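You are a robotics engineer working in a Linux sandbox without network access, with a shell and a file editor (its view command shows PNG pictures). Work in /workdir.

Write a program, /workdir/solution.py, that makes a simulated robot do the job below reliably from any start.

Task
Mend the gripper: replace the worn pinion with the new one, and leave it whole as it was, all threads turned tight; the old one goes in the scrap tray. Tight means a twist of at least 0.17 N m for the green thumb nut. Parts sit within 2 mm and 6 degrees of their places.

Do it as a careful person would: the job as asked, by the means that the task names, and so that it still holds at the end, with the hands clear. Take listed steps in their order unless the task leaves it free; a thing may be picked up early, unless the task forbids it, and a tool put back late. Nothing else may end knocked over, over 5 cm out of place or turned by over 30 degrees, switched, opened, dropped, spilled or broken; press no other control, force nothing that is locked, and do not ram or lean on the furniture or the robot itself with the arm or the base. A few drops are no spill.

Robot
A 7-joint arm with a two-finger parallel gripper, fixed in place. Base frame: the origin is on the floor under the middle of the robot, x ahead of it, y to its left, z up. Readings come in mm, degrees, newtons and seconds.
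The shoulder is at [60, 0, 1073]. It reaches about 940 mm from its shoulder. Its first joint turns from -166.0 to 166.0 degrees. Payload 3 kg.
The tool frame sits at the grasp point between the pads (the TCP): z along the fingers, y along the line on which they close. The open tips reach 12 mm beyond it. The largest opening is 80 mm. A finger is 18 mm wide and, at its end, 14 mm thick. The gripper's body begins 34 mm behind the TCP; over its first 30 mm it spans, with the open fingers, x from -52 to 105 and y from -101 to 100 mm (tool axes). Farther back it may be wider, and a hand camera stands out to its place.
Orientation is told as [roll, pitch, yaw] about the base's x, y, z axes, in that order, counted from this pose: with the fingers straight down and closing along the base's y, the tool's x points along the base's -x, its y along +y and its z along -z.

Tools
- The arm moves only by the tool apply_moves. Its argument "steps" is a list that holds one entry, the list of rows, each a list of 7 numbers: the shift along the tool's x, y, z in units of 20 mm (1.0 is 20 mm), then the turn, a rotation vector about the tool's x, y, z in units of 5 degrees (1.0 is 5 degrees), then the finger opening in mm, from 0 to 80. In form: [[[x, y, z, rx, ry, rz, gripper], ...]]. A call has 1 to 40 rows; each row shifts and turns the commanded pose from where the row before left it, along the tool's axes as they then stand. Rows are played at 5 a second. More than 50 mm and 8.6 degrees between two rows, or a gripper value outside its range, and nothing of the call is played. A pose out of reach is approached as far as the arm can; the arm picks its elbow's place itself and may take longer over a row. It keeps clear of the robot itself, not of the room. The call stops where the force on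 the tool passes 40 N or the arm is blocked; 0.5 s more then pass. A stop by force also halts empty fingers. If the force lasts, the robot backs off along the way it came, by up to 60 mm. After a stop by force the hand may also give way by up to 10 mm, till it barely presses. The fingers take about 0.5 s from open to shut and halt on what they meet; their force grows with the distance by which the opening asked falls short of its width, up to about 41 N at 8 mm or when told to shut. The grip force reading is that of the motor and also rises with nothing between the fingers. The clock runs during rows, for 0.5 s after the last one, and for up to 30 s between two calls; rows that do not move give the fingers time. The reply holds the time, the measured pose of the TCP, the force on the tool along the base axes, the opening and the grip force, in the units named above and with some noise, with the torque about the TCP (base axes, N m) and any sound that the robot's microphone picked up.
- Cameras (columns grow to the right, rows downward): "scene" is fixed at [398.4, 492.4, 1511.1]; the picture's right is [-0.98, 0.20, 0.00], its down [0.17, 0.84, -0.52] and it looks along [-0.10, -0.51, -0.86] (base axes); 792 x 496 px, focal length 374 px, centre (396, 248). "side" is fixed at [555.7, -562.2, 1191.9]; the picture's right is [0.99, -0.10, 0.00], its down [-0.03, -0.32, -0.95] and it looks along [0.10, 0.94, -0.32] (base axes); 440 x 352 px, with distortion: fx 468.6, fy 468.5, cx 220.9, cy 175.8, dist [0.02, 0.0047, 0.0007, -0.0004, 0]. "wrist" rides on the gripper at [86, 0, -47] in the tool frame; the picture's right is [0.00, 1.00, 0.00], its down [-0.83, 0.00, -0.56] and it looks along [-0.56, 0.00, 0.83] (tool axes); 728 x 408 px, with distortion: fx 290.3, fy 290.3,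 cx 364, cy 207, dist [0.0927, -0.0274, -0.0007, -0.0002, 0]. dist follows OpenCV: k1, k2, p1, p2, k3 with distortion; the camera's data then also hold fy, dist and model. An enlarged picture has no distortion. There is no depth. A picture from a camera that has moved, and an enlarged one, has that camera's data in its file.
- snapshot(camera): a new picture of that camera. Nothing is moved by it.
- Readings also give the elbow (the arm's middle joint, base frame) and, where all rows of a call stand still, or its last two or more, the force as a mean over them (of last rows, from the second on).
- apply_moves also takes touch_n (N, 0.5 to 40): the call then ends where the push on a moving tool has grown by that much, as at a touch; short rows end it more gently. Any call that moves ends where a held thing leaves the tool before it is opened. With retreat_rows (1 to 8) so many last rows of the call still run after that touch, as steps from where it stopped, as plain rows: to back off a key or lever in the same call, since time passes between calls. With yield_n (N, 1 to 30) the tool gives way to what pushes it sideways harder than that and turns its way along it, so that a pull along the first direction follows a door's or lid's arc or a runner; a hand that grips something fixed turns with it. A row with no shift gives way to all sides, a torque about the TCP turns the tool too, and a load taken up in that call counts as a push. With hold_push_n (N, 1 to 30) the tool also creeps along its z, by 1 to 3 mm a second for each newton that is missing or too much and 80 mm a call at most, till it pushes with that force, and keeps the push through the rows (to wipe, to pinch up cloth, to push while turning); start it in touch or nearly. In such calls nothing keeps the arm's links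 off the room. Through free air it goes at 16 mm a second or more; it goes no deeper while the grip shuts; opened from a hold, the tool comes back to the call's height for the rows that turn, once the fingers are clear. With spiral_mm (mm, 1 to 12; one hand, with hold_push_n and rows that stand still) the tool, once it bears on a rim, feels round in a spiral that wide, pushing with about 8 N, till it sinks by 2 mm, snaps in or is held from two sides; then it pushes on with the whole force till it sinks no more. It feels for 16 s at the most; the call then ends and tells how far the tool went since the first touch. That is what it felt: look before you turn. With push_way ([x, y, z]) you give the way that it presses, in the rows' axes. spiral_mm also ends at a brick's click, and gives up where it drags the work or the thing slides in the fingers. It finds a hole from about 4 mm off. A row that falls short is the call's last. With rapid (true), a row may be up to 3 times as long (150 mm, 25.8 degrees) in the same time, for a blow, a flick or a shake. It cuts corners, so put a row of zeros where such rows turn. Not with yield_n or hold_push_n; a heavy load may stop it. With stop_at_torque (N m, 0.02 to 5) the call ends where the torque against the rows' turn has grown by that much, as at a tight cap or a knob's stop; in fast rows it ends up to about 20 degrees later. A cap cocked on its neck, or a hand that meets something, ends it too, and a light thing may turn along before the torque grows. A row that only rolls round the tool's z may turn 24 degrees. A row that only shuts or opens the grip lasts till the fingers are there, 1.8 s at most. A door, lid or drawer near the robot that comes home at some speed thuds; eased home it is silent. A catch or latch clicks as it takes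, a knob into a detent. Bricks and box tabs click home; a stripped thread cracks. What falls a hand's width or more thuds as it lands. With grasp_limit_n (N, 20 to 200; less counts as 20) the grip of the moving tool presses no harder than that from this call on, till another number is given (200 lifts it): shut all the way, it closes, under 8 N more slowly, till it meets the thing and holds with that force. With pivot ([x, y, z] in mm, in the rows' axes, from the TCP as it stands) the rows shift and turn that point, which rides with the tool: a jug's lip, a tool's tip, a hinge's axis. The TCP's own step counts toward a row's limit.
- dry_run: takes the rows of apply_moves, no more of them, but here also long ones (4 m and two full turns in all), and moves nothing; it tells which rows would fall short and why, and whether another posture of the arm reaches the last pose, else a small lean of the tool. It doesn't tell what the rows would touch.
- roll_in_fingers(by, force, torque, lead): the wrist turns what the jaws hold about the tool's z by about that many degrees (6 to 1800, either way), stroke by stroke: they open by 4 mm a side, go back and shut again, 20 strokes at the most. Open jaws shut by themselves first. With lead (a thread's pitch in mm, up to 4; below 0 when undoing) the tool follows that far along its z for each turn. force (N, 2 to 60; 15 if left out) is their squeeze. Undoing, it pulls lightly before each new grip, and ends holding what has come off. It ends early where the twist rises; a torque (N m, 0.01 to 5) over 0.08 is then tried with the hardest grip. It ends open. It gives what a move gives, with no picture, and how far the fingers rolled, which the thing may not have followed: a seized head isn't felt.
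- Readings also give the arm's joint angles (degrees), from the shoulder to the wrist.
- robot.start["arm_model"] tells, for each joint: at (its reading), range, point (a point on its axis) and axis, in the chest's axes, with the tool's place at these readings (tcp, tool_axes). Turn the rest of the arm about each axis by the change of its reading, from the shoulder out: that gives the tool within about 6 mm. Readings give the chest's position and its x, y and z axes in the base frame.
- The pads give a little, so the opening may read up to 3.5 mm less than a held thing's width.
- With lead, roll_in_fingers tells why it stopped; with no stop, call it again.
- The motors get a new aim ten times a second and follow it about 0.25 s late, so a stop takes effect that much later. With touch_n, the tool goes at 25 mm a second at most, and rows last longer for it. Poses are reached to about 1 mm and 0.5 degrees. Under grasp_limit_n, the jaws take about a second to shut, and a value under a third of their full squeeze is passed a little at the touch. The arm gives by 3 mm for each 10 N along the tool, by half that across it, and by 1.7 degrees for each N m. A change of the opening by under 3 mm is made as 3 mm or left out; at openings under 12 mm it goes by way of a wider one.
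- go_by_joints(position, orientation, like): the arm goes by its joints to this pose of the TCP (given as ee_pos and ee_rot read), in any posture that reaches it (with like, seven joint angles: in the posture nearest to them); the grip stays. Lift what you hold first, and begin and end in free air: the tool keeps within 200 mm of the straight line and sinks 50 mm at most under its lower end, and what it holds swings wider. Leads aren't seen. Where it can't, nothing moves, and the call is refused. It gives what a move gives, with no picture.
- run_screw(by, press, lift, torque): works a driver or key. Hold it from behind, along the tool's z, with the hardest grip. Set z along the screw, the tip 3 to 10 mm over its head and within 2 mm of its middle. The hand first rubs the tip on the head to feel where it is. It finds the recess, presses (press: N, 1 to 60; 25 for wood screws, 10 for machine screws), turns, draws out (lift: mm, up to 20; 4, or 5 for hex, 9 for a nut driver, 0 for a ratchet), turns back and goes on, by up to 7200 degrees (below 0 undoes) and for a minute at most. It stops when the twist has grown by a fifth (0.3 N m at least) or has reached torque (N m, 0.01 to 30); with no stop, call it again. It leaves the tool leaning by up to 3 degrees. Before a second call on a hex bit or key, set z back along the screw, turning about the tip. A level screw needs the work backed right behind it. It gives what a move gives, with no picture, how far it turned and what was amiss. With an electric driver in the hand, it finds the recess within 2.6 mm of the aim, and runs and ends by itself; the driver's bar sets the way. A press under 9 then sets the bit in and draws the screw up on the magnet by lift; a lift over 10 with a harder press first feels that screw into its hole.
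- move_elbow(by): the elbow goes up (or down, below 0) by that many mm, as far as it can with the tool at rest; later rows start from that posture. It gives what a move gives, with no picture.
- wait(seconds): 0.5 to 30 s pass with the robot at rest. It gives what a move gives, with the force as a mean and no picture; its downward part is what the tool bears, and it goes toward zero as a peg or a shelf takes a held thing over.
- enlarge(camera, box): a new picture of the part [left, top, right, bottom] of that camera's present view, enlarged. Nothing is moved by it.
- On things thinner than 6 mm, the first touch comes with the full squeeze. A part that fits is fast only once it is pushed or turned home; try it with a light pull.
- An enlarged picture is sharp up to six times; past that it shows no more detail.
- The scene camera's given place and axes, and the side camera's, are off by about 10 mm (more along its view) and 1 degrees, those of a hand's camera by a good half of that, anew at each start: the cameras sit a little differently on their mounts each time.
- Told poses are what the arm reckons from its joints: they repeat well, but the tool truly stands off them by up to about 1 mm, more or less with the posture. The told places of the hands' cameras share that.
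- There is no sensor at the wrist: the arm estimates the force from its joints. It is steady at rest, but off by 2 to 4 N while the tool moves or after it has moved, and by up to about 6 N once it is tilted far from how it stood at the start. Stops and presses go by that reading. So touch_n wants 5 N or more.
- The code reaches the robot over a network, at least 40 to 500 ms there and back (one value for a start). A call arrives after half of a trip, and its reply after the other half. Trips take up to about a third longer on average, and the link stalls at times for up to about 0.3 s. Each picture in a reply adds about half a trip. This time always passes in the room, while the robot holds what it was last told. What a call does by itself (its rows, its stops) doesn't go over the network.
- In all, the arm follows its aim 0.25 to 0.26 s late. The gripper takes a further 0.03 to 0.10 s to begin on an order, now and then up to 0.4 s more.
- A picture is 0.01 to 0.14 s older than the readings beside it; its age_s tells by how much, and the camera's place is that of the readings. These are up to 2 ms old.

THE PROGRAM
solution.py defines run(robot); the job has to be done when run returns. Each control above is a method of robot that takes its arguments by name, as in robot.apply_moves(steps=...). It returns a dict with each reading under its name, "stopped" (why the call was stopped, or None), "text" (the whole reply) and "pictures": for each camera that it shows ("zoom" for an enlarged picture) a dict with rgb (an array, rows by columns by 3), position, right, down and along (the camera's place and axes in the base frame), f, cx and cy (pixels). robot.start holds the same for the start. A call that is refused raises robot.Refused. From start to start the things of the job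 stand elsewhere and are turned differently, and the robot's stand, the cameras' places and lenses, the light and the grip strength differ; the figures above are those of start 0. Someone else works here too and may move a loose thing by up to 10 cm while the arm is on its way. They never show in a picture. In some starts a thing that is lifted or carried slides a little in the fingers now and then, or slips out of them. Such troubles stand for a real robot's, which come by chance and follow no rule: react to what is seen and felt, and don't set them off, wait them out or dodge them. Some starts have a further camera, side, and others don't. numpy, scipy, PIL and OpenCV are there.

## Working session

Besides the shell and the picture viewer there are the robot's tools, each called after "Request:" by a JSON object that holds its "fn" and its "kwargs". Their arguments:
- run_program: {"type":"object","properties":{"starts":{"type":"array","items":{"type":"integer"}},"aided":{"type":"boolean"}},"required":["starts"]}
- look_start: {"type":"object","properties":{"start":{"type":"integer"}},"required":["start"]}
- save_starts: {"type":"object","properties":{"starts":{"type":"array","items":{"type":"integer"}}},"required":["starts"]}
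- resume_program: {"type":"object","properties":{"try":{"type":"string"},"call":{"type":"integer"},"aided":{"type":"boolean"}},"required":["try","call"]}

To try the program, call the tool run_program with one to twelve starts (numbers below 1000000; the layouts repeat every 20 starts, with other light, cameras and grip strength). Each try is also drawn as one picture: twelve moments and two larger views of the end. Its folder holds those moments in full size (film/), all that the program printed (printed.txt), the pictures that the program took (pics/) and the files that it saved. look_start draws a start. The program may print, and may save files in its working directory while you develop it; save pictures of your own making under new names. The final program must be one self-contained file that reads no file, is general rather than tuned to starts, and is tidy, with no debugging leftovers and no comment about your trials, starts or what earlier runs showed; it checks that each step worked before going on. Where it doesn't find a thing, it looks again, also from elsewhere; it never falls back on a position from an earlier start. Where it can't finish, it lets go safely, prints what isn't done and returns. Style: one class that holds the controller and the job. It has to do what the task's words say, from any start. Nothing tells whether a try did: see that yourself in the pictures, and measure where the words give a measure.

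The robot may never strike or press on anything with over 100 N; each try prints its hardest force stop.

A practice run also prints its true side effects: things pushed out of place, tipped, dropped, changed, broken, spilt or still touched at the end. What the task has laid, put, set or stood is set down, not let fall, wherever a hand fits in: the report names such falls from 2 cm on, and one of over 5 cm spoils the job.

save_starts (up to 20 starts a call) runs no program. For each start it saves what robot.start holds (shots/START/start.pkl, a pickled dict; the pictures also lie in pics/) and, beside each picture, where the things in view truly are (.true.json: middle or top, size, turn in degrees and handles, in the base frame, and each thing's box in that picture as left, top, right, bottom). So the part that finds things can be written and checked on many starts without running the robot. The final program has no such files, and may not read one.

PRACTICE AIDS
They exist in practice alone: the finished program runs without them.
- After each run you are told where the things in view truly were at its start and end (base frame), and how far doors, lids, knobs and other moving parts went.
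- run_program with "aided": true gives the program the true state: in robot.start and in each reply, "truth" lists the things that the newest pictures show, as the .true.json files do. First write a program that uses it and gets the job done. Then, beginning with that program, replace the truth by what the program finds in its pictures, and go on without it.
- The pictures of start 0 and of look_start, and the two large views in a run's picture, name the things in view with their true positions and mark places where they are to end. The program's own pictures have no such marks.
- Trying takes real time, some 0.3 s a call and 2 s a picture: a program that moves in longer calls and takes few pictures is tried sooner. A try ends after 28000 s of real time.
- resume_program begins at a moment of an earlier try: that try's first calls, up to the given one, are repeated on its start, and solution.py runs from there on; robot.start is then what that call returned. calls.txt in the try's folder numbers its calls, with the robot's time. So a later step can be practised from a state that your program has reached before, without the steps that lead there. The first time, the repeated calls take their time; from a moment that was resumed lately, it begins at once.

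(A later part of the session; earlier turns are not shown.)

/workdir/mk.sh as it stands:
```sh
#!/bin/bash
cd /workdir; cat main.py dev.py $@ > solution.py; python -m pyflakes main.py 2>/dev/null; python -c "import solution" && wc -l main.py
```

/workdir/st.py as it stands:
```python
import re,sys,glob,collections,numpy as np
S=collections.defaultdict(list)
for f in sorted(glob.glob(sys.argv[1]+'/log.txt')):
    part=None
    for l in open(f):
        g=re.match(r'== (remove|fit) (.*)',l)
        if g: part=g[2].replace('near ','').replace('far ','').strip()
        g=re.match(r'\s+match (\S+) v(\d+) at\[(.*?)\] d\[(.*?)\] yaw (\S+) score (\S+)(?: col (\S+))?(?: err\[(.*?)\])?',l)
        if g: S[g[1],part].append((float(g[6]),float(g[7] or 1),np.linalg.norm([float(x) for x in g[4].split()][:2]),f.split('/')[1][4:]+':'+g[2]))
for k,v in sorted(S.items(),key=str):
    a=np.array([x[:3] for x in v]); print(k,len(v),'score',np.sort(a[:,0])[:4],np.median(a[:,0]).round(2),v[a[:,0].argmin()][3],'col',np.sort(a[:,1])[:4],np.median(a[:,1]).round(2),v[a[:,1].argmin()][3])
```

Request:
{"fn": "run_program", "kwargs": {"starts": [295,261,283,288,297,277,226,250,242,232,292,203], "aided": true}}

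```text
start 295: the program ran to its end; ended at 662 s after 349 calls; force stops 0; side effects: none; picture: runs/033_start295/film.png
truly, at the start (base frame, mm): gripper jaw middle [575.0, 291.0, 811.0], turned -45.0 degrees; gripper jaw middle [549.0, 296.0, 811.0], turned 135.0 degrees; pinion middle [455.0, 176.0, 731.0], turned 8.0 degrees; gripper bridge middle [562.0, 294.0, 810.0], turned -45.0 degrees; green thumb nut middle [528.0, 260.0, 822.0], turned -45.0 degrees; green thumb nut middle [596.0, 328.0, 822.0], turned -45.0 degrees; worn pinion middle [562.0, 294.0, 789.0], turned -45.0 degrees; scrap top [651.0, 350.0, 724.0], turned 149.0 degrees; scrap tray middle [651.0, 350.0, 734.0], turned 149.0 degrees; USB cable connector middle [629.0, -124.0, 723.0], turned -135.0 degrees
truly, at the end (base frame, mm): gripper jaw middle [575.0, 291.0, 811.0], turned -45.0 degrees; gripper jaw middle [549.0, 296.0, 811.0], turned 135.0 degrees; pinion middle [562.0, 294.0, 789.0], turned 109.0 degrees; gripper bridge middle [562.0, 294.0, 810.0], turned -45.0 degrees; green thumb nut middle [528.0, 260.0, 822.0], turned 7.0 degrees; green thumb nut middle [596.0, 328.0, 822.0], turned -31.0 degrees; worn pinion middle [664.0, 343.0, 735.0], turned -110.0 degrees; scrap top [652.0, 351.0, 724.0], turned 149.0 degrees; scrap tray middle [652.0, 351.0, 734.0], turned 149.0 degrees; gripper leaflet middle [698.0, 549.0, 853.0], turned -48.0 degrees
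The gripper is mended.
END calls 349 t 662 cpu 29

start 261: the program ran to its end; ended at 695 s after 348 calls; force stops 0; side effects: none; picture: runs/033_start261/film.png
truly, at the start (base frame, mm): gripper jaw middle [575.0, 221.0, 811.0], turned -45.0 degrees; gripper jaw middle [549.0, 225.0, 811.0], turned 135.0 degrees; pinion middle [436.0, 186.0, 731.0], turned 126.0 degrees; brass collar middle [562.0, 223.0, 804.0], turned -45.0 degrees; gripper bridge middle [562.0, 223.0, 810.0], turned -45.0 degrees; green thumb nut middle [528.0, 189.0, 822.0], turned -45.0 degrees; green thumb nut middle [596.0, 257.0, 822.0], turned -45.0 degrees; worn pinion middle [562.0, 223.0, 789.0], turned -45.0 degrees; scrap top [513.0, 98.0, 724.0], turned 95.0 degrees; scrap tray middle [513.0, 98.0, 734.0], turned 95.0 degrees
truly, at the end (base frame, mm): gripper jaw middle [575.0, 221.0, 811.0], turned -45.0 degrees; gripper jaw middle [549.0, 225.0, 811.0], turned 135.0 degrees; pinion middle [562.0, 223.0, 789.0], turned -148.0 degrees; brass collar middle [562.0, 223.0, 804.0], turned 139.0 degrees; gripper bridge middle [562.0, 222.0, 810.0], turned -45.0 degrees; green thumb nut middle [528.0, 189.0, 822.0], turned 160.0 degrees; green thumb nut middle [596.0, 257.0, 822.0], turned 4.0 degrees; worn pinion middle [517.0, 97.0, 735.0], turned -156.0 degrees; scrap top [513.0, 98.0, 724.0], turned 95.0 degrees; scrap tray middle [513.0, 98.0, 734.0], turned 95.0 degrees; gripper leaflet middle [873.0, 372.0, 853.0], turned -54.0 degrees
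The gripper is mended.
END calls 348 t 695 cpu 29

start 283: the program ran to its end; ended at 844 s after 396 calls; force stops 0; side effects: none; picture: runs/033_start283/film.png
truly, at the start (base frame, mm): gripper jaw middle [575.0, 362.0, 811.0], turned -45.0 degrees; gripper jaw middle [549.0, 366.0, 811.0], turned 135.0 degrees; pinion middle [514.0, 511.0, 731.0], turned 136.0 degrees; brass collar middle [562.0, 364.0, 804.0], turned -45.0 degrees; gripper bridge middle [562.0, 364.0, 810.0], turned -45.0 degrees; green thumb nut middle [528.0, 330.0, 822.0], turned -45.0 degrees; green thumb nut middle [596.0, 398.0, 822.0], turned -45.0 degrees; worn pinion middle [562.0, 364.0, 789.0], turned -45.0 degrees; scrap top [493.0, 251.0, 724.0], turned 3.0 degrees; scrap tray middle [493.0, 251.0, 734.0], turned 3.0 degrees
truly, at the end (base frame, mm): gripper jaw middle [575.0, 362.0, 811.0], turned -45.0 degrees; gripper jaw middle [549.0, 366.0, 811.0], turned 135.0 degrees; pinion middle [562.0, 364.0, 789.0], turned -148.0 degrees; brass collar middle [562.0, 364.0, 804.0], turned -1.0 degrees; gripper bridge middle [562.0, 364.0, 810.0], turned -45.0 degrees; green thumb nut middle [528.0, 330.0, 822.0], turned -13.0 degrees; green thumb nut middle [596.0, 398.0, 822.0], turned 162.0 degrees; worn pinion middle [494.0, 251.0, 735.0], turned -84.0 degrees; scrap top [493.0, 251.0, 724.0], turned 3.0 degrees; gripper leaflet middle [648.0, 599.0, 853.0], turned -45.0 degrees; scrap tray middle [493.0, 251.0, 734.0], turned 3.0 degrees
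Trouble with the new pinion: it slipped out of the fingers.
The gripper is mended.
END calls 396 t 844 cpu 52

start 288: the program ran to its end; ended at 746 s after 352 calls; force stops 0; side effects: none; picture: runs/033_start288/film.png
truly, at the start (base frame, mm): gripper jaw middle [611.0, 256.0, 811.0], turned -45.0 degrees; gripper jaw middle [584.0, 260.0, 811.0], turned 135.0 degrees; pinion middle [379.0, 297.0, 731.0], turned 8.0 degrees; gripper bridge middle [598.0, 258.0, 810.0], turned -45.0 degrees; green thumb nut middle [564.0, 224.0, 822.0], turned -45.0 degrees; green thumb nut middle [631.0, 292.0, 822.0], turned -45.0 degrees; worn pinion middle [598.0, 258.0, 789.0], turned -45.0 degrees; scrap top [521.0, 178.0, 727.0], turned -162.0 degrees
truly, at the end (base frame, mm): gripper jaw middle [611.0, 256.0, 811.0], turned -45.0 degrees; gripper jaw middle [584.0, 260.0, 811.0], turned 135.0 degrees; pinion middle [598.0, 258.0, 789.0], turned 109.0 degrees; gripper bridge middle [598.0, 259.0, 810.0], turned -45.0 degrees; green thumb nut middle [564.0, 224.0, 822.0], turned 16.0 degrees; green thumb nut middle [631.0, 292.0, 822.0], turned 0.0 degrees; worn pinion middle [508.0, 175.0, 738.0], turned -104.0 degrees; scrap top [521.0, 178.0, 727.0], turned -162.0 degrees; gripper leaflet middle [730.0, 460.0, 853.0], turned -25.0 degrees; scrap tray middle [521.0, 177.0, 737.0], turned -162.0 degrees
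The gripper is mended.
END calls 352 t 746 cpu 30

start 297: the program ran to its end; ended at 735 s after 373 calls; force stops 0; side effects: none; picture: runs/033_start297/film.png
truly, at the start (base frame, mm): gripper jaw middle [717.0, 362.0, 811.0], turned -45.0 degrees; gripper jaw middle [690.0, 367.0, 811.0], turned 135.0 degrees; pinion middle [698.0, 218.0, 731.0], turned -86.0 degrees; gripper bridge middle [704.0, 364.0, 810.0], turned -45.0 degrees; green thumb nut middle [670.0, 330.0, 822.0], turned -45.0 degrees; green thumb nut middle [737.0, 398.0, 822.0], turned -45.0 degrees; worn pinion middle [704.0, 364.0, 789.0], turned -45.0 degrees; scrap top [873.0, 223.0, 724.0], turned -45.0 degrees
truly, at the end (base frame, mm): gripper jaw middle [717.0, 362.0, 811.0], turned -45.0 degrees; gripper jaw middle [690.0, 367.0, 811.0], turned 135.0 degrees; pinion middle [704.0, 364.0, 789.0], turned 7.0 degrees; gripper bridge middle [704.0, 365.0, 810.0], turned -45.0 degrees; green thumb nut middle [670.0, 330.0, 822.0], turned -19.0 degrees; green thumb nut middle [737.0, 398.0, 822.0], turned 175.0 degrees; worn pinion middle [878.0, 228.0, 735.0], turned -151.0 degrees; scrap top [873.0, 223.0, 724.0], turned -45.0 degrees; gripper leaflet middle [931.0, 512.0, 853.0], turned -64.0 degrees; scrap tray middle [873.0, 223.0, 734.0], turned -45.0 degrees
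The gripper is mended.
END calls 373 t 735 cpu 33

start 277: the program ran to its end; ended at 696 s after 349 calls; force stops 0; side effects: none; picture: runs/033_start277/film.png
truly, at the start (base frame, mm): gripper jaw middle [717.0, 362.0, 811.0], turned -45.0 degrees; gripper jaw middle [690.0, 366.0, 811.0], turned 135.0 degrees; pinion middle [698.0, 218.0, 731.0], turned -86.0 degrees; gripper bridge middle [704.0, 364.0, 810.0], turned -45.0 degrees; green thumb nut middle [670.0, 330.0, 822.0], turned -45.0 degrees; green thumb nut middle [738.0, 398.0, 822.0], turned -45.0 degrees; worn pinion middle [704.0, 364.0, 789.0], turned -45.0 degrees; scrap top [873.0, 223.0, 724.0], turned -45.0 degrees
truly, at the end (base frame, mm): gripper jaw middle [717.0, 362.0, 811.0], turned -45.0 degrees; gripper jaw middle [690.0, 366.0, 811.0], turned 135.0 degrees; pinion middle [704.0, 364.0, 789.0], turned 5.0 degrees; gripper bridge middle [704.0, 364.0, 810.0], turned -45.0 degrees; green thumb nut middle [670.0, 330.0, 822.0], turned -13.0 degrees; green thumb nut middle [738.0, 398.0, 822.0], turned -17.0 degrees; worn pinion middle [871.0, 224.0, 735.0], turned -150.0 degrees; scrap top [874.0, 223.0, 724.0], turned -45.0 degrees; gripper leaflet middle [931.0, 512.0, 853.0], turned -64.0 degrees; scrap tray middle [874.0, 223.0, 734.0], turned -45.0 degrees
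The gripper is mended.
END calls 349 t 696 cpu 31

start 226: the program ran to its end; ended at 713 s after 350 calls; force stops 0; side effects: none; picture: runs/033_start226/film.png
truly, at the start (base frame, mm): gripper jaw middle [575.0, 433.0, 811.0], turned -45.0 degrees; gripper jaw middle [549.0, 437.0, 811.0], turned 135.0 degrees; pinion middle [316.0, 413.0, 731.0], turned 52.0 degrees; brass collar middle [562.0, 435.0, 804.0], turned -45.0 degrees; gripper bridge middle [562.0, 435.0, 810.0], turned -45.0 degrees; green thumb nut middle [528.0, 401.0, 822.0], turned -45.0 degrees; green thumb nut middle [596.0, 469.0, 822.0], turned -45.0 degrees; worn pinion middle [562.0, 435.0, 789.0], turned -45.0 degrees; scrap top [666.0, 356.0, 724.0], turned 136.0 degrees
truly, at the end (base frame, mm): gripper jaw middle [575.0, 433.0, 811.0], turned -45.0 degrees; gripper jaw middle [549.0, 437.0, 811.0], turned 135.0 degrees; pinion middle [562.0, 435.0, 789.0], turned 136.0 degrees; brass collar middle [562.0, 435.0, 804.0], turned 4.0 degrees; gripper bridge middle [562.0, 435.0, 810.0], turned -45.0 degrees; green thumb nut middle [528.0, 401.0, 822.0], turned 0.0 degrees; green thumb nut middle [596.0, 469.0, 822.0], turned 5.0 degrees; worn pinion middle [673.0, 348.0, 735.0], turned -169.0 degrees; scrap top [666.0, 356.0, 724.0], turned 136.0 degrees; gripper leaflet middle [776.0, 481.0, 853.0], turned -45.0 degrees; scrap tray middle [666.0, 356.0, 734.0], turned 136.0 degrees
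The gripper is mended.
END calls 350 t 713 cpu 30

start 250: the program ran to its end; ended at 734 s after 386 calls; force stops 0; side effects: none; picture: runs/033_start250/film.png
truly, at the start (base frame, mm): gripper jaw middle [681.0, 327.0, 811.0], turned -45.0 degrees; gripper jaw middle [655.0, 331.0, 811.0], turned 135.0 degrees; pinion middle [523.0, 354.0, 731.0], turned 58.0 degrees; brass collar middle [668.0, 329.0, 804.0], turned -45.0 degrees; gripper bridge middle [668.0, 329.0, 810.0], turned -45.0 degrees; green thumb nut middle [634.0, 295.0, 822.0], turned -45.0 degrees; green thumb nut middle [702.0, 363.0, 822.0], turned -45.0 degrees; worn pinion middle [668.0, 329.0, 789.0], turned -45.0 degrees; scrap top [653.0, 211.0, 724.0], turned -52.0 degrees
truly, at the end (base frame, mm): gripper jaw middle [681.0, 327.0, 811.0], turned -45.0 degrees; gripper jaw middle [655.0, 331.0, 811.0], turned 135.0 degrees; pinion middle [668.0, 329.0, 789.0], turned -173.0 degrees; gripper bridge middle [669.0, 329.0, 810.0], turned -45.0 degrees; green thumb nut middle [634.0, 295.0, 822.0], turned 1.0 degrees; green thumb nut middle [702.0, 363.0, 822.0], turned 53.0 degrees; worn pinion middle [656.0, 212.0, 735.0], turned -122.0 degrees; scrap top [653.0, 211.0, 724.0], turned -52.0 degrees; scrap tray middle [653.0, 211.0, 734.0], turned -52.0 degrees; gripper leaflet middle [879.0, 494.0, 853.0], turned -28.0 degrees
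Trouble with the bridge: it slipped out of the fingers.
The gripper is mended.
END calls 386 t 734 cpu 44

start 242: the program ran to its end; ended at 673 s after 346 calls; force stops 0; side effects: none; picture: runs/033_start242/film.png
truly, at the start (base frame, mm): gripper jaw middle [563.0, -251.0, 811.0], turned -90.0 degrees; gripper jaw middle [547.0, -229.0, 811.0], turned 90.0 degrees; pinion middle [648.0, -331.0, 731.0], turned -71.0 degrees; brass collar middle [555.0, -240.0, 804.0], turned -90.0 degrees; gripper bridge middle [555.0, -240.0, 810.0], turned -90.0 degrees; green thumb nut middle [507.0, -240.0, 822.0], turned -90.0 degrees; green thumb nut middle [603.0, -240.0, 822.0], turned -90.0 degrees; worn pinion middle [555.0, -240.0, 789.0], turned -90.0 degrees; scrap top [435.0, -198.0, 724.0], turned 36.0 degrees; scrap tray middle [435.0, -198.0, 734.0], turned 36.0 degrees
truly, at the end (base frame, mm): gripper jaw middle [563.0, -251.0, 811.0], turned -90.0 degrees; gripper jaw middle [547.0, -229.0, 811.0], turned 90.0 degrees; pinion middle [555.0, -240.0, 789.0], turned -90.0 degrees; brass collar middle [555.0, -240.0, 804.0], turned -105.0 degrees; gripper bridge middle [555.0, -241.0, 810.0], turned -90.0 degrees; green thumb nut middle [507.0, -240.0, 822.0], turned 3.0 degrees; green thumb nut middle [603.0, -240.0, 822.0], turned -57.0 degrees; worn pinion middle [433.0, -201.0, 735.0], turned -56.0 degrees; scrap top [435.0, -198.0, 724.0], turned 36.0 degrees; scrap tray middle [435.0, -198.0, 734.0], turned 36.0 degrees; gripper leaflet middle [875.0, -261.0, 853.0], turned -98.0 degrees
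The gripper is mended.
END calls 346 t 673 cpu 29

start 232: the program ran to its end; ended at 764 s after 380 calls; force stops 0; side effects: none; picture: runs/033_start232/film.png
truly, at the start (base frame, mm): gripper jaw middle [611.0, 397.0, 811.0], turned -45.0 degrees; gripper jaw middle [584.0, 402.0, 811.0], turned 135.0 degrees; pinion middle [482.0, 447.0, 731.0], turned -83.0 degrees; gripper bridge middle [598.0, 400.0, 810.0], turned -45.0 degrees; green thumb nut middle [564.0, 366.0, 822.0], turned -45.0 degrees; green thumb nut middle [631.0, 433.0, 822.0], turned -45.0 degrees; worn pinion middle [598.0, 400.0, 789.0], turned -45.0 degrees; scrap top [539.0, 313.0, 724.0], turned -38.0 degrees; USB cable connector middle [664.0, -18.0, 723.0], turned -135.0 degrees; USB cable connector middle [740.0, -10.0, 723.0], turned 45.0 degrees; USB cable middle [743.0, -21.0, 722.0]; scrap tray middle [539.0, 313.0, 734.0], turned -38.0 degrees
truly, at the end (base frame, mm): gripper jaw middle [611.0, 397.0, 811.0], turned -45.0 degrees; gripper jaw middle [584.0, 402.0, 811.0], turned 135.0 degrees; pinion middle [597.0, 399.0, 789.0], turned -174.0 degrees; gripper bridge middle [597.0, 400.0, 810.0], turned -45.0 degrees; green thumb nut middle [564.0, 366.0, 822.0], turned 106.0 degrees; green thumb nut middle [631.0, 433.0, 822.0], turned 158.0 degrees; worn pinion middle [538.0, 303.0, 735.0], turned -103.0 degrees; scrap top [539.0, 313.0, 724.0], turned -38.0 degrees; scrap tray middle [539.0, 313.0, 734.0], turned -38.0 degrees; gripper leaflet middle [873.0, 514.0, 853.0], turned -31.0 degrees
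The gripper is mended.
END calls 380 t 764 cpu 57

start 292: the program ran to its end; ended at 657 s after 349 calls; force stops 0; side effects: none; picture: runs/033_start292/film.png
truly, at the start (base frame, mm): gripper jaw middle [611.0, 397.0, 811.0], turned -45.0 degrees; gripper jaw middle [584.0, 402.0, 811.0], turned 135.0 degrees; pinion middle [482.0, 447.0, 731.0], turned -83.0 degrees; gripper bridge middle [598.0, 400.0, 810.0], turned -45.0 degrees; green thumb nut middle [564.0, 366.0, 822.0], turned -45.0 degrees; green thumb nut middle [631.0, 433.0, 822.0], turned -45.0 degrees; worn pinion middle [598.0, 400.0, 789.0], turned -45.0 degrees; scrap top [539.0, 313.0, 724.0], turned -38.0 degrees; USB cable connector middle [664.0, -18.0, 723.0], turned -135.0 degrees
truly, at the end (base frame, mm): gripper jaw middle [611.0, 397.0, 811.0], turned -45.0 degrees; gripper jaw middle [584.0, 402.0, 811.0], turned 135.0 degrees; pinion middle [597.0, 400.0, 789.0], turned 32.0 degrees; gripper bridge middle [597.0, 400.0, 810.0], turned -45.0 degrees; green thumb nut middle [564.0, 366.0, 822.0], turned 95.0 degrees; green thumb nut middle [631.0, 433.0, 822.0], turned 3.0 degrees; worn pinion middle [533.0, 308.0, 735.0], turned -113.0 degrees; scrap top [539.0, 313.0, 724.0], turned -38.0 degrees; scrap tray middle [539.0, 313.0, 734.0], turned -38.0 degrees; gripper leaflet middle [873.0, 514.0, 853.0], turned -31.0 degrees
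The gripper is mended.
END calls 349 t 657 cpu 29

start 203: the program ran to its end; ended at 737 s after 353 calls; force stops 0; side effects: none; picture: runs/033_start203/film.png
truly, at the start (base frame, mm): gripper jaw middle [575.0, 362.0, 811.0], turned -45.0 degrees; gripper jaw middle [549.0, 366.0, 811.0], turned 135.0 degrees; pinion middle [514.0, 511.0, 731.0], turned 136.0 degrees; gripper bridge middle [562.0, 364.0, 810.0], turned -45.0 degrees; green thumb nut middle [528.0, 330.0, 822.0], turned -45.0 degrees; green thumb nut middle [596.0, 398.0, 822.0], turned -45.0 degrees; worn pinion middle [562.0, 364.0, 789.0], turned -45.0 degrees; scrap top [493.0, 251.0, 724.0], turned 3.0 degrees; scrap tray middle [493.0, 251.0, 734.0], turned 3.0 degrees
truly, at the end (base frame, mm): gripper jaw middle [575.0, 362.0, 811.0], turned -45.0 degrees; gripper jaw middle [549.0, 366.0, 811.0], turned 135.0 degrees; pinion middle [562.0, 364.0, 789.0], turned -148.0 degrees; gripper bridge middle [563.0, 364.0, 810.0], turned -45.0 degrees; green thumb nut middle [528.0, 330.0, 822.0], turned -14.0 degrees; green thumb nut middle [596.0, 398.0, 822.0], turned 165.0 degrees; worn pinion middle [494.0, 251.0, 735.0], turned -84.0 degrees; scrap top [493.0, 251.0, 724.0], turned 3.0 degrees; gripper leaflet middle [648.0, 599.0, 853.0], turned -45.0 degrees; scrap tray middle [493.0, 251.0, 734.0], turned 3.0 degrees
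The gripper is mended.
END calls 353 t 737 cpu 28
```

```bash
cd /workdir && awk 'length>120{print FILENAME":"FNR": "length}' main.py; grep -n "truth\|open(\|pickle\|imwrite" main.py; cp main.py solution.py && python -c "import solution"
```

```text
(no output)
```

Request:
{"fn": "run_program", "kwargs": {"starts": [1000,1001,1002,1003,1004,1005,1006,1007,1008,1009,1010,1011]}}

```text
start 1000: the program ran to its end; ended at 842 s after 361 calls; force stops 0; side effects: none; picture: runs/034_start1000/film.png
truly, at the start (base frame, mm): gripper jaw middle [752.0, 327.0, 811.0], turned -45.0 degrees; gripper jaw middle [726.0, 331.0, 811.0], turned 135.0 degrees; pinion middle [619.0, 256.0, 731.0], turned 42.0 degrees; brass collar middle [739.0, 329.0, 804.0], turned -45.0 degrees; gripper bridge middle [739.0, 329.0, 810.0], turned -45.0 degrees; green thumb nut middle [705.0, 295.0, 822.0], turned -45.0 degrees; green thumb nut middle [773.0, 363.0, 822.0], turned -45.0 degrees; worn pinion middle [739.0, 329.0, 789.0], turned -45.0 degrees; scrap top [909.0, 188.0, 724.0], turned -45.0 degrees
truly, at the end (base frame, mm): gripper jaw middle [752.0, 327.0, 811.0], turned -45.0 degrees; gripper jaw middle [726.0, 331.0, 811.0], turned 135.0 degrees; pinion middle [739.0, 329.0, 789.0], turned 135.0 degrees; gripper bridge middle [739.0, 329.0, 810.0], turned -45.0 degrees; green thumb nut middle [705.0, 295.0, 822.0], turned 35.0 degrees; green thumb nut middle [773.0, 363.0, 822.0], turned 61.0 degrees; worn pinion middle [897.0, 197.0, 735.0], turned -144.0 degrees; scrap top [910.0, 188.0, 724.0], turned -45.0 degrees; gripper leaflet middle [935.0, 566.0, 853.0], turned -61.0 degrees; scrap tray middle [910.0, 188.0, 734.0],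 turned -45.0 degrees
The gripper is mended.

start 1001: the program ran to its end; ended at 774 s after 377 calls; force stops 0; side effects: none; picture: runs/034_start1001/film.png
truly, at the start (base frame, mm): gripper jaw middle [575.0, 220.0, 811.0], turned -45.0 degrees; gripper jaw middle [549.0, 225.0, 811.0], turned 135.0 degrees; pinion middle [436.0, 186.0, 731.0], turned 126.0 degrees; gripper bridge middle [562.0, 223.0, 810.0], turned -45.0 degrees; green thumb nut middle [528.0, 189.0, 822.0], turned -45.0 degrees; green thumb nut middle [596.0, 257.0, 822.0], turned -45.0 degrees; worn pinion middle [562.0, 223.0, 789.0], turned -45.0 degrees; scrap top [513.0, 98.0, 724.0], turned 95.0 degrees; scrap tray middle [513.0, 98.0, 734.0], turned 95.0 degrees
truly, at the end (base frame, mm): gripper jaw middle [575.0, 220.0, 811.0], turned -45.0 degrees; gripper jaw middle [549.0, 225.0, 811.0], turned 135.0 degrees; pinion middle [562.0, 223.0, 789.0], turned 110.0 degrees; gripper bridge middle [562.0, 223.0, 810.0], turned -45.0 degrees; green thumb nut middle [528.0, 189.0, 822.0], turned 154.0 degrees; green thumb nut middle [596.0, 257.0, 822.0], turned 4.0 degrees; worn pinion middle [514.0, 97.0, 735.0], turned -156.0 degrees; scrap top [513.0, 98.0, 724.0], turned 95.0 degrees; scrap tray middle [513.0, 98.0, 734.0], turned 95.0 degrees; gripper leaflet middle [873.0, 372.0, 853.0], turned -54.0 degrees
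The gripper is mended.

start 1002: the program ran to its end; ended at 665 s after 346 calls; force stops 0; side effects: none; picture: runs/034_start1002/film.png
truly, at the start (base frame, mm): gripper jaw middle [563.0, -251.0, 811.0], turned -90.0 degrees; gripper jaw middle [547.0, -229.0, 811.0], turned 90.0 degrees; pinion middle [648.0, -331.0, 731.0], turned -71.0 degrees; gripper bridge middle [555.0, -240.0, 810.0], turned -90.0 degrees; green thumb nut middle [507.0, -240.0, 822.0], turned -90.0 degrees; green thumb nut middle [603.0, -240.0, 822.0], turned -90.0 degrees; worn pinion middle [555.0, -240.0, 789.0], turned -90.0 degrees; scrap top [435.0, -198.0, 724.0], turned 36.0 degrees; scrap tray middle [435.0, -198.0, 734.0], turned 36.0 degrees; USB cable connector middle [307.0, -582.0, 723.0], turned -180.0 degrees
truly, at the end (base frame, mm): gripper jaw middle [563.0, -251.0, 811.0], turned -90.0 degrees; gripper jaw middle [547.0, -229.0, 811.0], turned 90.0 degrees; pinion middle [555.0, -240.0, 789.0], turned -90.0 degrees; gripper bridge middle [555.0, -241.0, 810.0], turned -90.0 degrees; green thumb nut middle [507.0, -240.0, 822.0], turned 2.0 degrees; green thumb nut middle [603.0, -240.0, 822.0], turned -58.0 degrees; worn pinion middle [433.0, -200.0, 735.0], turned -56.0 degrees; scrap top [435.0, -198.0, 724.0], turned 36.0 degrees; scrap tray middle [435.0, -198.0, 734.0], turned 36.0 degrees; gripper leaflet middle [875.0, -261.0, 853.0], turned -98.0 degrees
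The gripper is mended.

start 1003: the program ran to its end; ended at 667 s after 352 calls; force stops 0; side effects: none; picture: runs/034_start1003/film.png
truly, at the start (base frame, mm): gripper jaw middle [575.0, 362.0, 811.0], turned -45.0 degrees; gripper jaw middle [549.0, 367.0, 811.0], turned 135.0 degrees; pinion middle [514.0, 511.0, 731.0], turned 136.0 degrees; gripper bridge middle [562.0, 364.0, 810.0], turned -45.0 degrees; green thumb nut middle [528.0, 330.0, 822.0], turned -45.0 degrees; green thumb nut middle [596.0, 398.0, 822.0], turned -45.0 degrees; worn pinion middle [562.0, 364.0, 789.0], turned -45.0 degrees; scrap top [493.0, 251.0, 724.0], turned 3.0 degrees; USB cable connector middle [629.0, -53.0, 723.0], turned -135.0 degrees; USB cable connector middle [704.0, -46.0, 723.0], turned 45.0 degrees; USB cable middle [707.0, -56.0, 722.0]; scrap tray middle [493.0, 251.0, 734.0], turned 3.0 degrees
truly, at the end (base frame, mm): gripper jaw middle [575.0, 362.0, 811.0], turned -45.0 degrees; gripper jaw middle [549.0, 367.0, 811.0], turned 135.0 degrees; pinion middle [562.0, 364.0, 789.0], turned -148.0 degrees; gripper bridge middle [563.0, 364.0, 810.0], turned -45.0 degrees; green thumb nut middle [528.0, 330.0, 822.0], turned -23.0 degrees; green thumb nut middle [596.0, 398.0, 822.0], turned 168.0 degrees; worn pinion middle [495.0, 251.0, 735.0], turned -84.0 degrees; scrap top [493.0, 251.0, 724.0], turned 3.0 degrees; gripper leaflet middle [648.0, 599.0, 853.0], turned -45.0 degrees; scrap tray middle [493.0, 251.0, 734.0], turned 3.0 degrees
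The gripper is mended.

start 1004: the program ran to its end; ended at 706 s after 371 calls; force stops 0; side effects: none; picture: runs/034_start1004/film.png
truly, at the start (base frame, mm): gripper jaw middle [646.0, 220.0, 811.0], turned -45.0 degrees; gripper jaw middle [620.0, 225.0, 811.0], turned 135.0 degrees; pinion middle [746.0, 169.0, 731.0], turned 63.0 degrees; brass collar middle [633.0, 223.0, 804.0], turned -45.0 degrees; gripper bridge middle [633.0, 223.0, 810.0], turned -45.0 degrees; green thumb nut middle [599.0, 189.0, 822.0], turned -45.0 degrees; green thumb nut middle [667.0, 257.0, 822.0], turned -45.0 degrees; worn pinion middle [633.0, 223.0, 789.0], turned -45.0 degrees; scrap top [803.0, 81.0, 724.0], turned -45.0 degrees
truly, at the end (base frame, mm): gripper jaw middle [646.0, 220.0, 811.0], turned -45.0 degrees; gripper jaw middle [620.0, 225.0, 811.0], turned 135.0 degrees; pinion middle [633.0, 223.0, 789.0], turned 84.0 degrees; brass collar middle [633.0, 223.0, 804.0], turned -42.0 degrees; gripper bridge middle [633.0, 222.0, 810.0], turned -45.0 degrees; green thumb nut middle [599.0, 189.0, 822.0], turned -1.0 degrees; green thumb nut middle [667.0, 257.0, 822.0], turned -17.0 degrees; worn pinion middle [807.0, 80.0, 735.0], turned -108.0 degrees; scrap top [803.0, 81.0, 724.0], turned -45.0 degrees; scrap tray middle [803.0, 81.0, 734.0], turned -45.0 degrees; gripper leaflet middle [923.0, 399.0, 853.0], turned -26.0 degrees
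The gripper is mended.

start 1005: the program ran to its end; ended at 661 s after 351 calls; force stops 0; side effects: none; picture: runs/034_start1005/film.png
truly, at the start (base frame, mm): gripper jaw middle [611.0, 397.0, 811.0], turned -45.0 degrees; gripper jaw middle [584.0, 402.0, 811.0], turned 135.0 degrees; pinion middle [610.0, 190.0, 731.0], turned 158.0 degrees; brass collar middle [598.0, 400.0, 804.0], turned -45.0 degrees; gripper bridge middle [598.0, 400.0, 810.0], turned -45.0 degrees; green thumb nut middle [564.0, 366.0, 822.0], turned -45.0 degrees; green thumb nut middle [631.0, 433.0, 822.0], turned -45.0 degrees; worn pinion middle [598.0, 400.0, 789.0], turned -45.0 degrees; scrap top [767.0, 258.0, 724.0], turned -45.0 degrees
truly, at the end (base frame, mm): gripper jaw middle [611.0, 397.0, 811.0], turned -45.0 degrees; gripper jaw middle [584.0, 402.0, 811.0], turned 135.0 degrees; pinion middle [597.0, 400.0, 789.0], turned -123.0 degrees; brass collar middle [598.0, 400.0, 804.0], turned -12.0 degrees; gripper bridge middle [597.0, 399.0, 810.0], turned -45.0 degrees; green thumb nut middle [564.0, 366.0, 822.0], turned -2.0 degrees; green thumb nut middle [631.0, 433.0, 822.0], turned -17.0 degrees; worn pinion middle [767.0, 261.0, 735.0], turned 16.0 degrees; scrap top [767.0, 258.0, 724.0], turned -45.0 degrees; gripper leaflet middle [701.0, 566.0, 853.0], turned -40.0 degrees; scrap tray middle [767.0, 258.0, 734.0], turned -45.0 degrees
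The gripper is mended.

start 1006: the program ran to its end; ended at 797 s after 348 calls; force stops 0; side effects: none; picture: runs/034_start1006/film.png
truly, at the start (base frame, mm): gripper jaw middle [575.0, 433.0, 811.0], turned -45.0 degrees; gripper jaw middle [549.0, 437.0, 811.0], turned 135.0 degrees; pinion middle [316.0, 413.0, 731.0], turned 52.0 degrees; brass collar middle [562.0, 435.0, 804.0], turned -45.0 degrees; gripper bridge middle [562.0, 435.0, 810.0], turned -45.0 degrees; green thumb nut middle [528.0, 401.0, 822.0], turned -45.0 degrees; green thumb nut middle [596.0, 469.0, 822.0], turned -45.0 degrees; worn pinion middle [562.0, 435.0, 789.0], turned -45.0 degrees; scrap top [666.0, 356.0, 724.0], turned 136.0 degrees
truly, at the end (base frame, mm): gripper jaw middle [575.0, 433.0, 811.0], turned -45.0 degrees; gripper jaw middle [549.0, 437.0, 811.0], turned 135.0 degrees; pinion middle [562.0, 435.0, 789.0], turned 135.0 degrees; brass collar middle [562.0, 435.0, 804.0], turned -51.0 degrees; gripper bridge middle [562.0, 435.0, 810.0], turned -45.0 degrees; green thumb nut middle [528.0, 401.0, 822.0], turned -12.0 degrees; green thumb nut middle [596.0, 469.0, 822.0], turned -19.0 degrees; worn pinion middle [677.0, 352.0, 735.0], turned -159.0 degrees; scrap top [667.0, 357.0, 724.0], turned 136.0 degrees; gripper leaflet middle [776.0, 481.0, 853.0], turned -45.0 degrees; scrap tray middle [667.0, 357.0, 734.0], turned 136.0 degrees
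The gripper is mended.

start 1007: the program ran to its end; ended at 764 s after 361 calls; force stops 0; side effects: none; picture: runs/034_start1007/film.png
truly, at the start (base frame, mm): gripper jaw middle [540.0, 327.0, 811.0], turned -45.0 degrees; gripper jaw middle [513.0, 331.0, 811.0], turned 135.0 degrees; pinion middle [254.0, 351.0, 731.0], turned -21.0 degrees; gripper bridge middle [527.0, 329.0, 810.0], turned -45.0 degrees; green thumb nut middle [493.0, 295.0, 822.0], turned -45.0 degrees; green thumb nut middle [561.0, 363.0, 822.0], turned -45.0 degrees; worn pinion middle [527.0, 329.0, 789.0], turned -45.0 degrees; scrap top [399.0, 257.0, 724.0], turned -97.0 degrees
truly, at the end (base frame, mm): gripper jaw middle [540.0, 327.0, 811.0], turned -45.0 degrees; gripper jaw middle [513.0, 331.0, 811.0], turned 135.0 degrees; pinion middle [527.0, 329.0, 789.0], turned 59.0 degrees; gripper bridge middle [527.0, 329.0, 810.0], turned -45.0 degrees; green thumb nut middle [493.0, 295.0, 822.0], turned 44.0 degrees; green thumb nut middle [561.0, 363.0, 822.0], turned 135.0 degrees; worn pinion middle [399.0, 258.0, 735.0], turned 15.0 degrees; scrap top [399.0, 257.0, 724.0], turned -97.0 degrees; scrap tray middle [399.0, 257.0, 734.0], turned -97.0 degrees; gripper leaflet middle [792.0, 459.0, 853.0], turned -42.0 degrees
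The gripper is mended.

start 1008: the program ran to its end; ended at 652 s after 350 calls; force stops 0; side effects: none; picture: runs/034_start1008/film.png
truly, at the start (base frame, mm): gripper jaw middle [611.0, 256.0, 811.0], turned -45.0 degrees; gripper jaw middle [584.0, 261.0, 811.0], turned 135.0 degrees; pinion middle [379.0, 297.0, 731.0], turned 8.0 degrees; brass collar middle [597.0, 258.0, 804.0], turned -45.0 degrees; gripper bridge middle [597.0, 258.0, 810.0], turned -45.0 degrees; green thumb nut middle [564.0, 224.0, 822.0], turned -45.0 degrees; green thumb nut middle [631.0, 292.0, 822.0], turned -45.0 degrees; worn pinion middle [597.0, 258.0, 789.0], turned -45.0 degrees; scrap top [521.0, 178.0, 727.0], turned -162.0 degrees
truly, at the end (base frame, mm): gripper jaw middle [611.0, 256.0, 811.0], turned -45.0 degrees; gripper jaw middle [584.0, 261.0, 811.0], turned 135.0 degrees; pinion middle [597.0, 258.0, 789.0], turned 109.0 degrees; brass collar middle [597.0, 258.0, 804.0], turned -27.0 degrees; gripper bridge middle [597.0, 258.0, 810.0], turned -45.0 degrees; green thumb nut middle [564.0, 224.0, 822.0], turned 36.0 degrees; green thumb nut middle [631.0, 292.0, 822.0], turned 3.0 degrees; worn pinion middle [508.0, 175.0, 738.0], turned -104.0 degrees; scrap top [521.0, 178.0, 727.0], turned -162.0 degrees; gripper leaflet middle [730.0, 461.0, 853.0], turned -25.0 degrees; scrap tray middle [521.0, 177.0, 737.0], turned -162.0 degrees
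The gripper is mended.

start 1009: the program ran to its end; ended at 757 s after 427 calls; force stops 0; side effects: none; picture: runs/034_start1009/film.png
truly, at the start (base frame, mm): gripper jaw middle [575.0, 291.0, 811.0], turned -45.0 degrees; gripper jaw middle [549.0, 296.0, 811.0], turned 135.0 degrees; pinion middle [520.0, 459.0, 731.0], turned 164.0 degrees; brass collar middle [562.0, 294.0, 804.0], turned -45.0 degrees; gripper bridge middle [562.0, 294.0, 810.0], turned -45.0 degrees; green thumb nut middle [528.0, 260.0, 822.0], turned -45.0 degrees; green thumb nut middle [596.0, 328.0, 822.0], turned -45.0 degrees; worn pinion middle [562.0, 294.0, 789.0], turned -45.0 degrees; scrap top [732.0, 152.0, 724.0], turned -45.0 degrees
truly, at the end (base frame, mm): gripper jaw middle [575.0, 291.0, 811.0], turned -45.0 degrees; gripper jaw middle [549.0, 296.0, 811.0], turned 135.0 degrees; pinion middle [562.0, 294.0, 789.0], turned -97.0 degrees; gripper bridge middle [563.0, 293.0, 810.0], turned -45.0 degrees; green thumb nut middle [528.0, 260.0, 822.0], turned -18.0 degrees; green thumb nut middle [596.0, 328.0, 822.0], turned 135.0 degrees; worn pinion middle [732.0, 155.0, 735.0], turned -83.0 degrees; scrap top [732.0, 152.0, 724.0], turned -45.0 degrees; gripper leaflet middle [699.0, 537.0, 853.0], turned -31.0 degrees; scrap tray middle [732.0, 152.0, 734.0], turned -45.0 degrees
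Trouble with the bridge: it is not seated.
Trouble with the bridge: it is not seated.
The gripper is mended.

start 1010: the program ran to its end; ended at 716 s after 346 calls; force stops 0; side effects: none; picture: runs/034_start1010/film.png
truly, at the start (base frame, mm): gripper jaw middle [681.0, 327.0, 811.0], turned -45.0 degrees; gripper jaw middle [655.0, 331.0, 811.0], turned 135.0 degrees; pinion middle [523.0, 354.0, 731.0], turned 58.0 degrees; gripper bridge middle [668.0, 329.0, 810.0], turned -45.0 degrees; green thumb nut middle [634.0, 295.0, 822.0], turned -45.0 degrees; green thumb nut middle [702.0, 363.0, 822.0], turned -45.0 degrees; worn pinion middle [668.0, 329.0, 789.0], turned -45.0 degrees; scrap top [653.0, 211.0, 724.0], turned -52.0 degrees; scrap tray middle [653.0, 211.0, 734.0], turned -52.0 degrees; USB cable connector middle [735.0, -89.0, 723.0], turned -135.0 degrees
truly, at the end (base frame, mm): gripper jaw middle [681.0, 327.0, 811.0], turned -45.0 degrees; gripper jaw middle [655.0, 331.0, 811.0], turned 135.0 degrees; pinion middle [668.0, 329.0, 789.0], turned -173.0 degrees; gripper bridge middle [668.0, 329.0, 810.0], turned -45.0 degrees; green thumb nut middle [634.0, 295.0, 822.0], turned 2.0 degrees; green thumb nut middle [702.0, 363.0, 822.0], turned 49.0 degrees; worn pinion middle [651.0, 207.0, 735.0], turned -121.0 degrees; scrap top [653.0, 211.0, 724.0], turned -52.0 degrees; scrap tray middle [653.0, 211.0, 734.0], turned -52.0 degrees; gripper leaflet middle [879.0, 493.0, 853.0], turned -28.0 degrees
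The gripper is mended.

start 1011: the program ran to its end; ended at 729 s after 348 calls; force stops 0; side effects: none; picture: runs/034_start1011/film.png
truly, at the start (base frame, mm): gripper jaw middle [613.0, -251.0, 811.0], turned -90.0 degrees; gripper jaw middle [597.0, -229.0, 811.0], turned 90.0 degrees; pinion middle [592.0, -364.0, 731.0], turned -17.0 degrees; brass collar middle [605.0, -240.0, 804.0], turned -90.0 degrees; gripper bridge middle [605.0, -240.0, 810.0], turned -90.0 degrees; green thumb nut middle [557.0, -240.0, 822.0], turned -90.0 degrees; green thumb nut middle [653.0, -240.0, 822.0], turned -90.0 degrees; worn pinion middle [605.0, -240.0, 789.0], turned -90.0 degrees; scrap top [625.0, -460.0, 724.0], turned -90.0 degrees
truly, at the end (base frame, mm): gripper jaw middle [613.0, -251.0, 811.0], turned -90.0 degrees; gripper jaw middle [597.0, -229.0, 811.0], turned 90.0 degrees; pinion middle [605.0, -240.0, 789.0], turned 39.0 degrees; brass collar middle [605.0, -240.0, 804.0], turned -86.0 degrees; gripper bridge middle [605.0, -240.0, 810.0], turned -90.0 degrees; green thumb nut middle [557.0, -240.0, 822.0], turned -65.0 degrees; green thumb nut middle [653.0, -240.0, 822.0], turned 95.0 degrees; worn pinion middle [627.0, -464.0, 735.0], turned -93.0 degrees; scrap top [625.0, -460.0, 724.0], turned -90.0 degrees; gripper leaflet middle [874.0, -164.0, 853.0], turned -89.0 degrees; scrap tray middle [625.0, -460.0, 734.0], turned -90.0 degrees
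The gripper is mended.
```

View /workdir/runs/034_start1009/film.png

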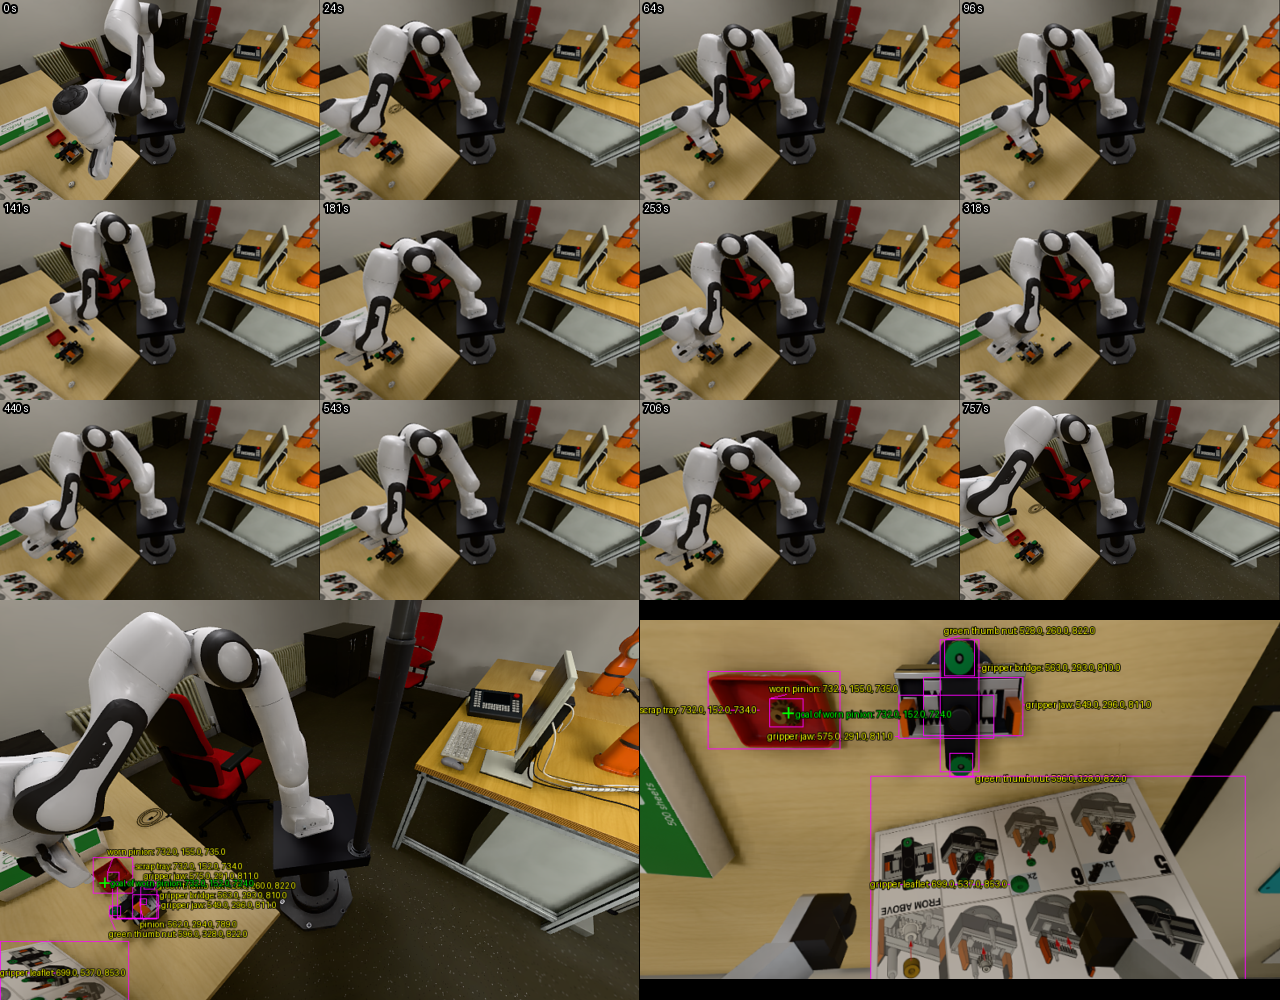

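```bash
cd /workdir && cp main.py old/main_v7_final12.py; ls runs/034_start1009 runs/034_start1009/pics | head -20; ls runs/034_start1009/pics | wc -l; sed -n 1,5p runs/034_start1009/calls.txt | cut -c1-200; ls runs/034_start1009/pics | grep png | tr '\n' ' ' | sed 's/.png//g'
```

```text
runs/034_start1009:
calls.txt
film
film.png
pics
printed.txt
solution.py

runs/034_start1009/pics:
000_scene.json
000_scene.png
000_side.json
000_side.png
000_wrist.json
000_wrist.png
003_wrist.json
003_wrist.png
006_wrist.json
006_wrist.png
008_wrist.json
120
1 1.2 s apply_moves
2 4.0 s apply_moves
3 4.0 s snapshot
4 5.7 s apply_moves
5 5.7 s snapshot
000_scene 000_side 000_wrist 003_wrist 006_wrist 008_wrist 010_wrist 014_wrist 016_wrist 019_zoom 021_zoom 023_zoom 026_zoom 028_zoom 031_zoom 033_zoom 035_zoom 038_zoom 045_zoom 090_zoom 135_zoom 150_zoom 166_zoom 180_zoom 189_zoom 191_zoom 194_zoom 200_zoom 205_zoom 214_zoom 216_zoom 219_zoom 225_zoom 230_zoom 238_zoom 240_zoom 244_zoom 249_zoom 258_zoom 262_zoom 273_zoom 279_zoom 284_zoom 289_zoom 298_zoom 302_zoom 313_zoom 319_zoom 323_zoom 328_zoom 337_zoom 340_zoom 345_zoom 350_zoom 407_zoom 410_zoom 415_zoom 419_zoom 472_zoom 474_zoom 
```

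```bash
cd /workdir && ./mk.sh; python - <<'E'
import cv2,numpy as np
d='/workdir/runs/034_start1009/pics/'
ims=[(255*(cv2.imread(d+f'{n}_zoom.png')/255.)**.6).astype(np.uint8) for n in (262,302,340)]
cv2.imwrite('/workdir/o.png',np.hstack([i[:,110:618] for i in ims]))
E
python st.py 'runs/0[23][237]_*' | grep -i "seat\|name" | head
```

```text
1291 main.py
('look_at_seat', 'bridge') 40 score [0.16 0.17 0.19 0.2 ] 0.62 start72:124 col [0.15 0.18 0.23 0.31] 0.95 start72:126
('look_at_seat', 'collar') 36 score [0.54 0.54 0.56 0.56] 0.6 start242:199 col [0.81 0.82 0.83 0.83] 0.85 start226:195
('look_at_seat', 'new pinion') 38 score [0.14 0.15 0.42 0.43] 0.46 start283:173 col [0.1  0.13 0.88 0.89] 0.92 start283:175
('look_at_seat', 'nut') 74 score [0.08 0.1  0.41 0.41] 0.44 start60:308 col [0.   0.   0.93 0.93] 0.95 start60:304
```

View /workdir/o.png

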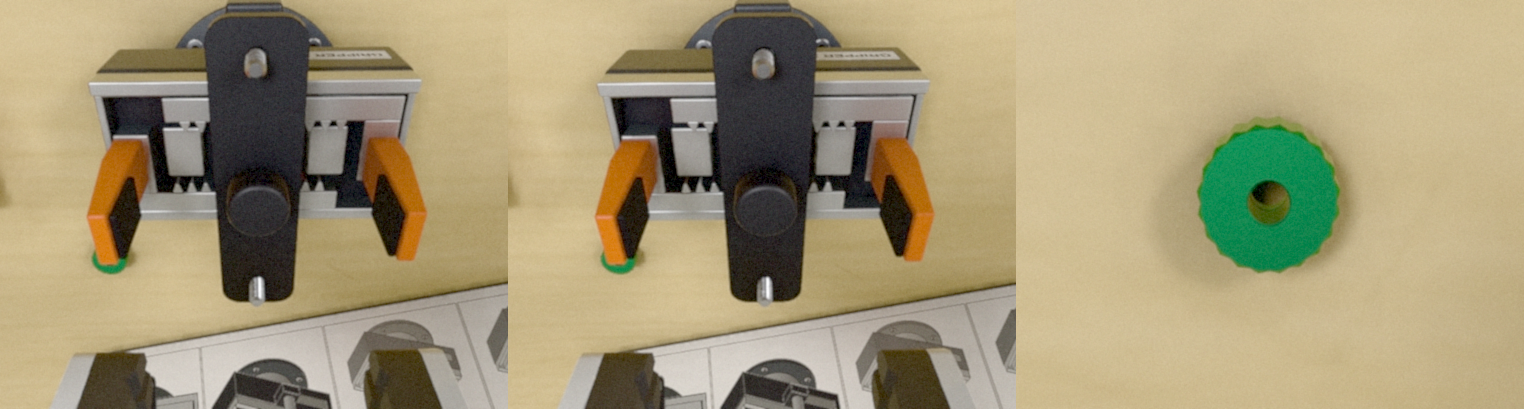

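```bash
cd /workdir && python - <<'E'
import re,glob,collections,numpy as np
R=collections.defaultdict(list)
for f in sorted(glob.glob('runs/02[37]_*/log.txt')+glob.glob('runs/033_*/log.txt')):
    for g in re.finditer(r'== look_at_seat (.*)\n(?:#.*\n)*\s+match look_at_seat v\d+ at\[(.*?)\].*?score (\S+) col (\S+) err\[(.*?)\]',open(f).read()):
        if float(g[4])>.5: R[g[1].split()[-1]].append([float(x) for x in g[5].split()]+[float(g[2].split()[2])])
for k,v in R.items():
    v=np.array(v); print(k,len(v),'z',np.sort(v[:,3]).round(1)[[0,1,2,len(v)//2,-3,-2,-1]],'corr x,z',np.corrcoef(v[:,0],v[:,3])[0,1].round(2),'xerr',v[:,0].min(),v[:,0].max())
E
```

```text
pinion 36 z [79.7 79.8 79.8 80.6 81.  81.  81.2] corr x,z -0.12 xerr -1.4 0.8
collar 36 z [88.8 88.8 89.  89.8 90.2 90.2 90.5] corr x,z -0.14 xerr -1.4 0.8
bridge 36 z [108.5 108.8 108.8 109.7 110.2 110.3 110.4] corr x,z -0.42 xerr -1.5 1.6
nut 72 z [108.3 108.3 108.4 109.  109.6 109.6 109.7] corr x,z 0.02 xerr -1.1 0.9
```

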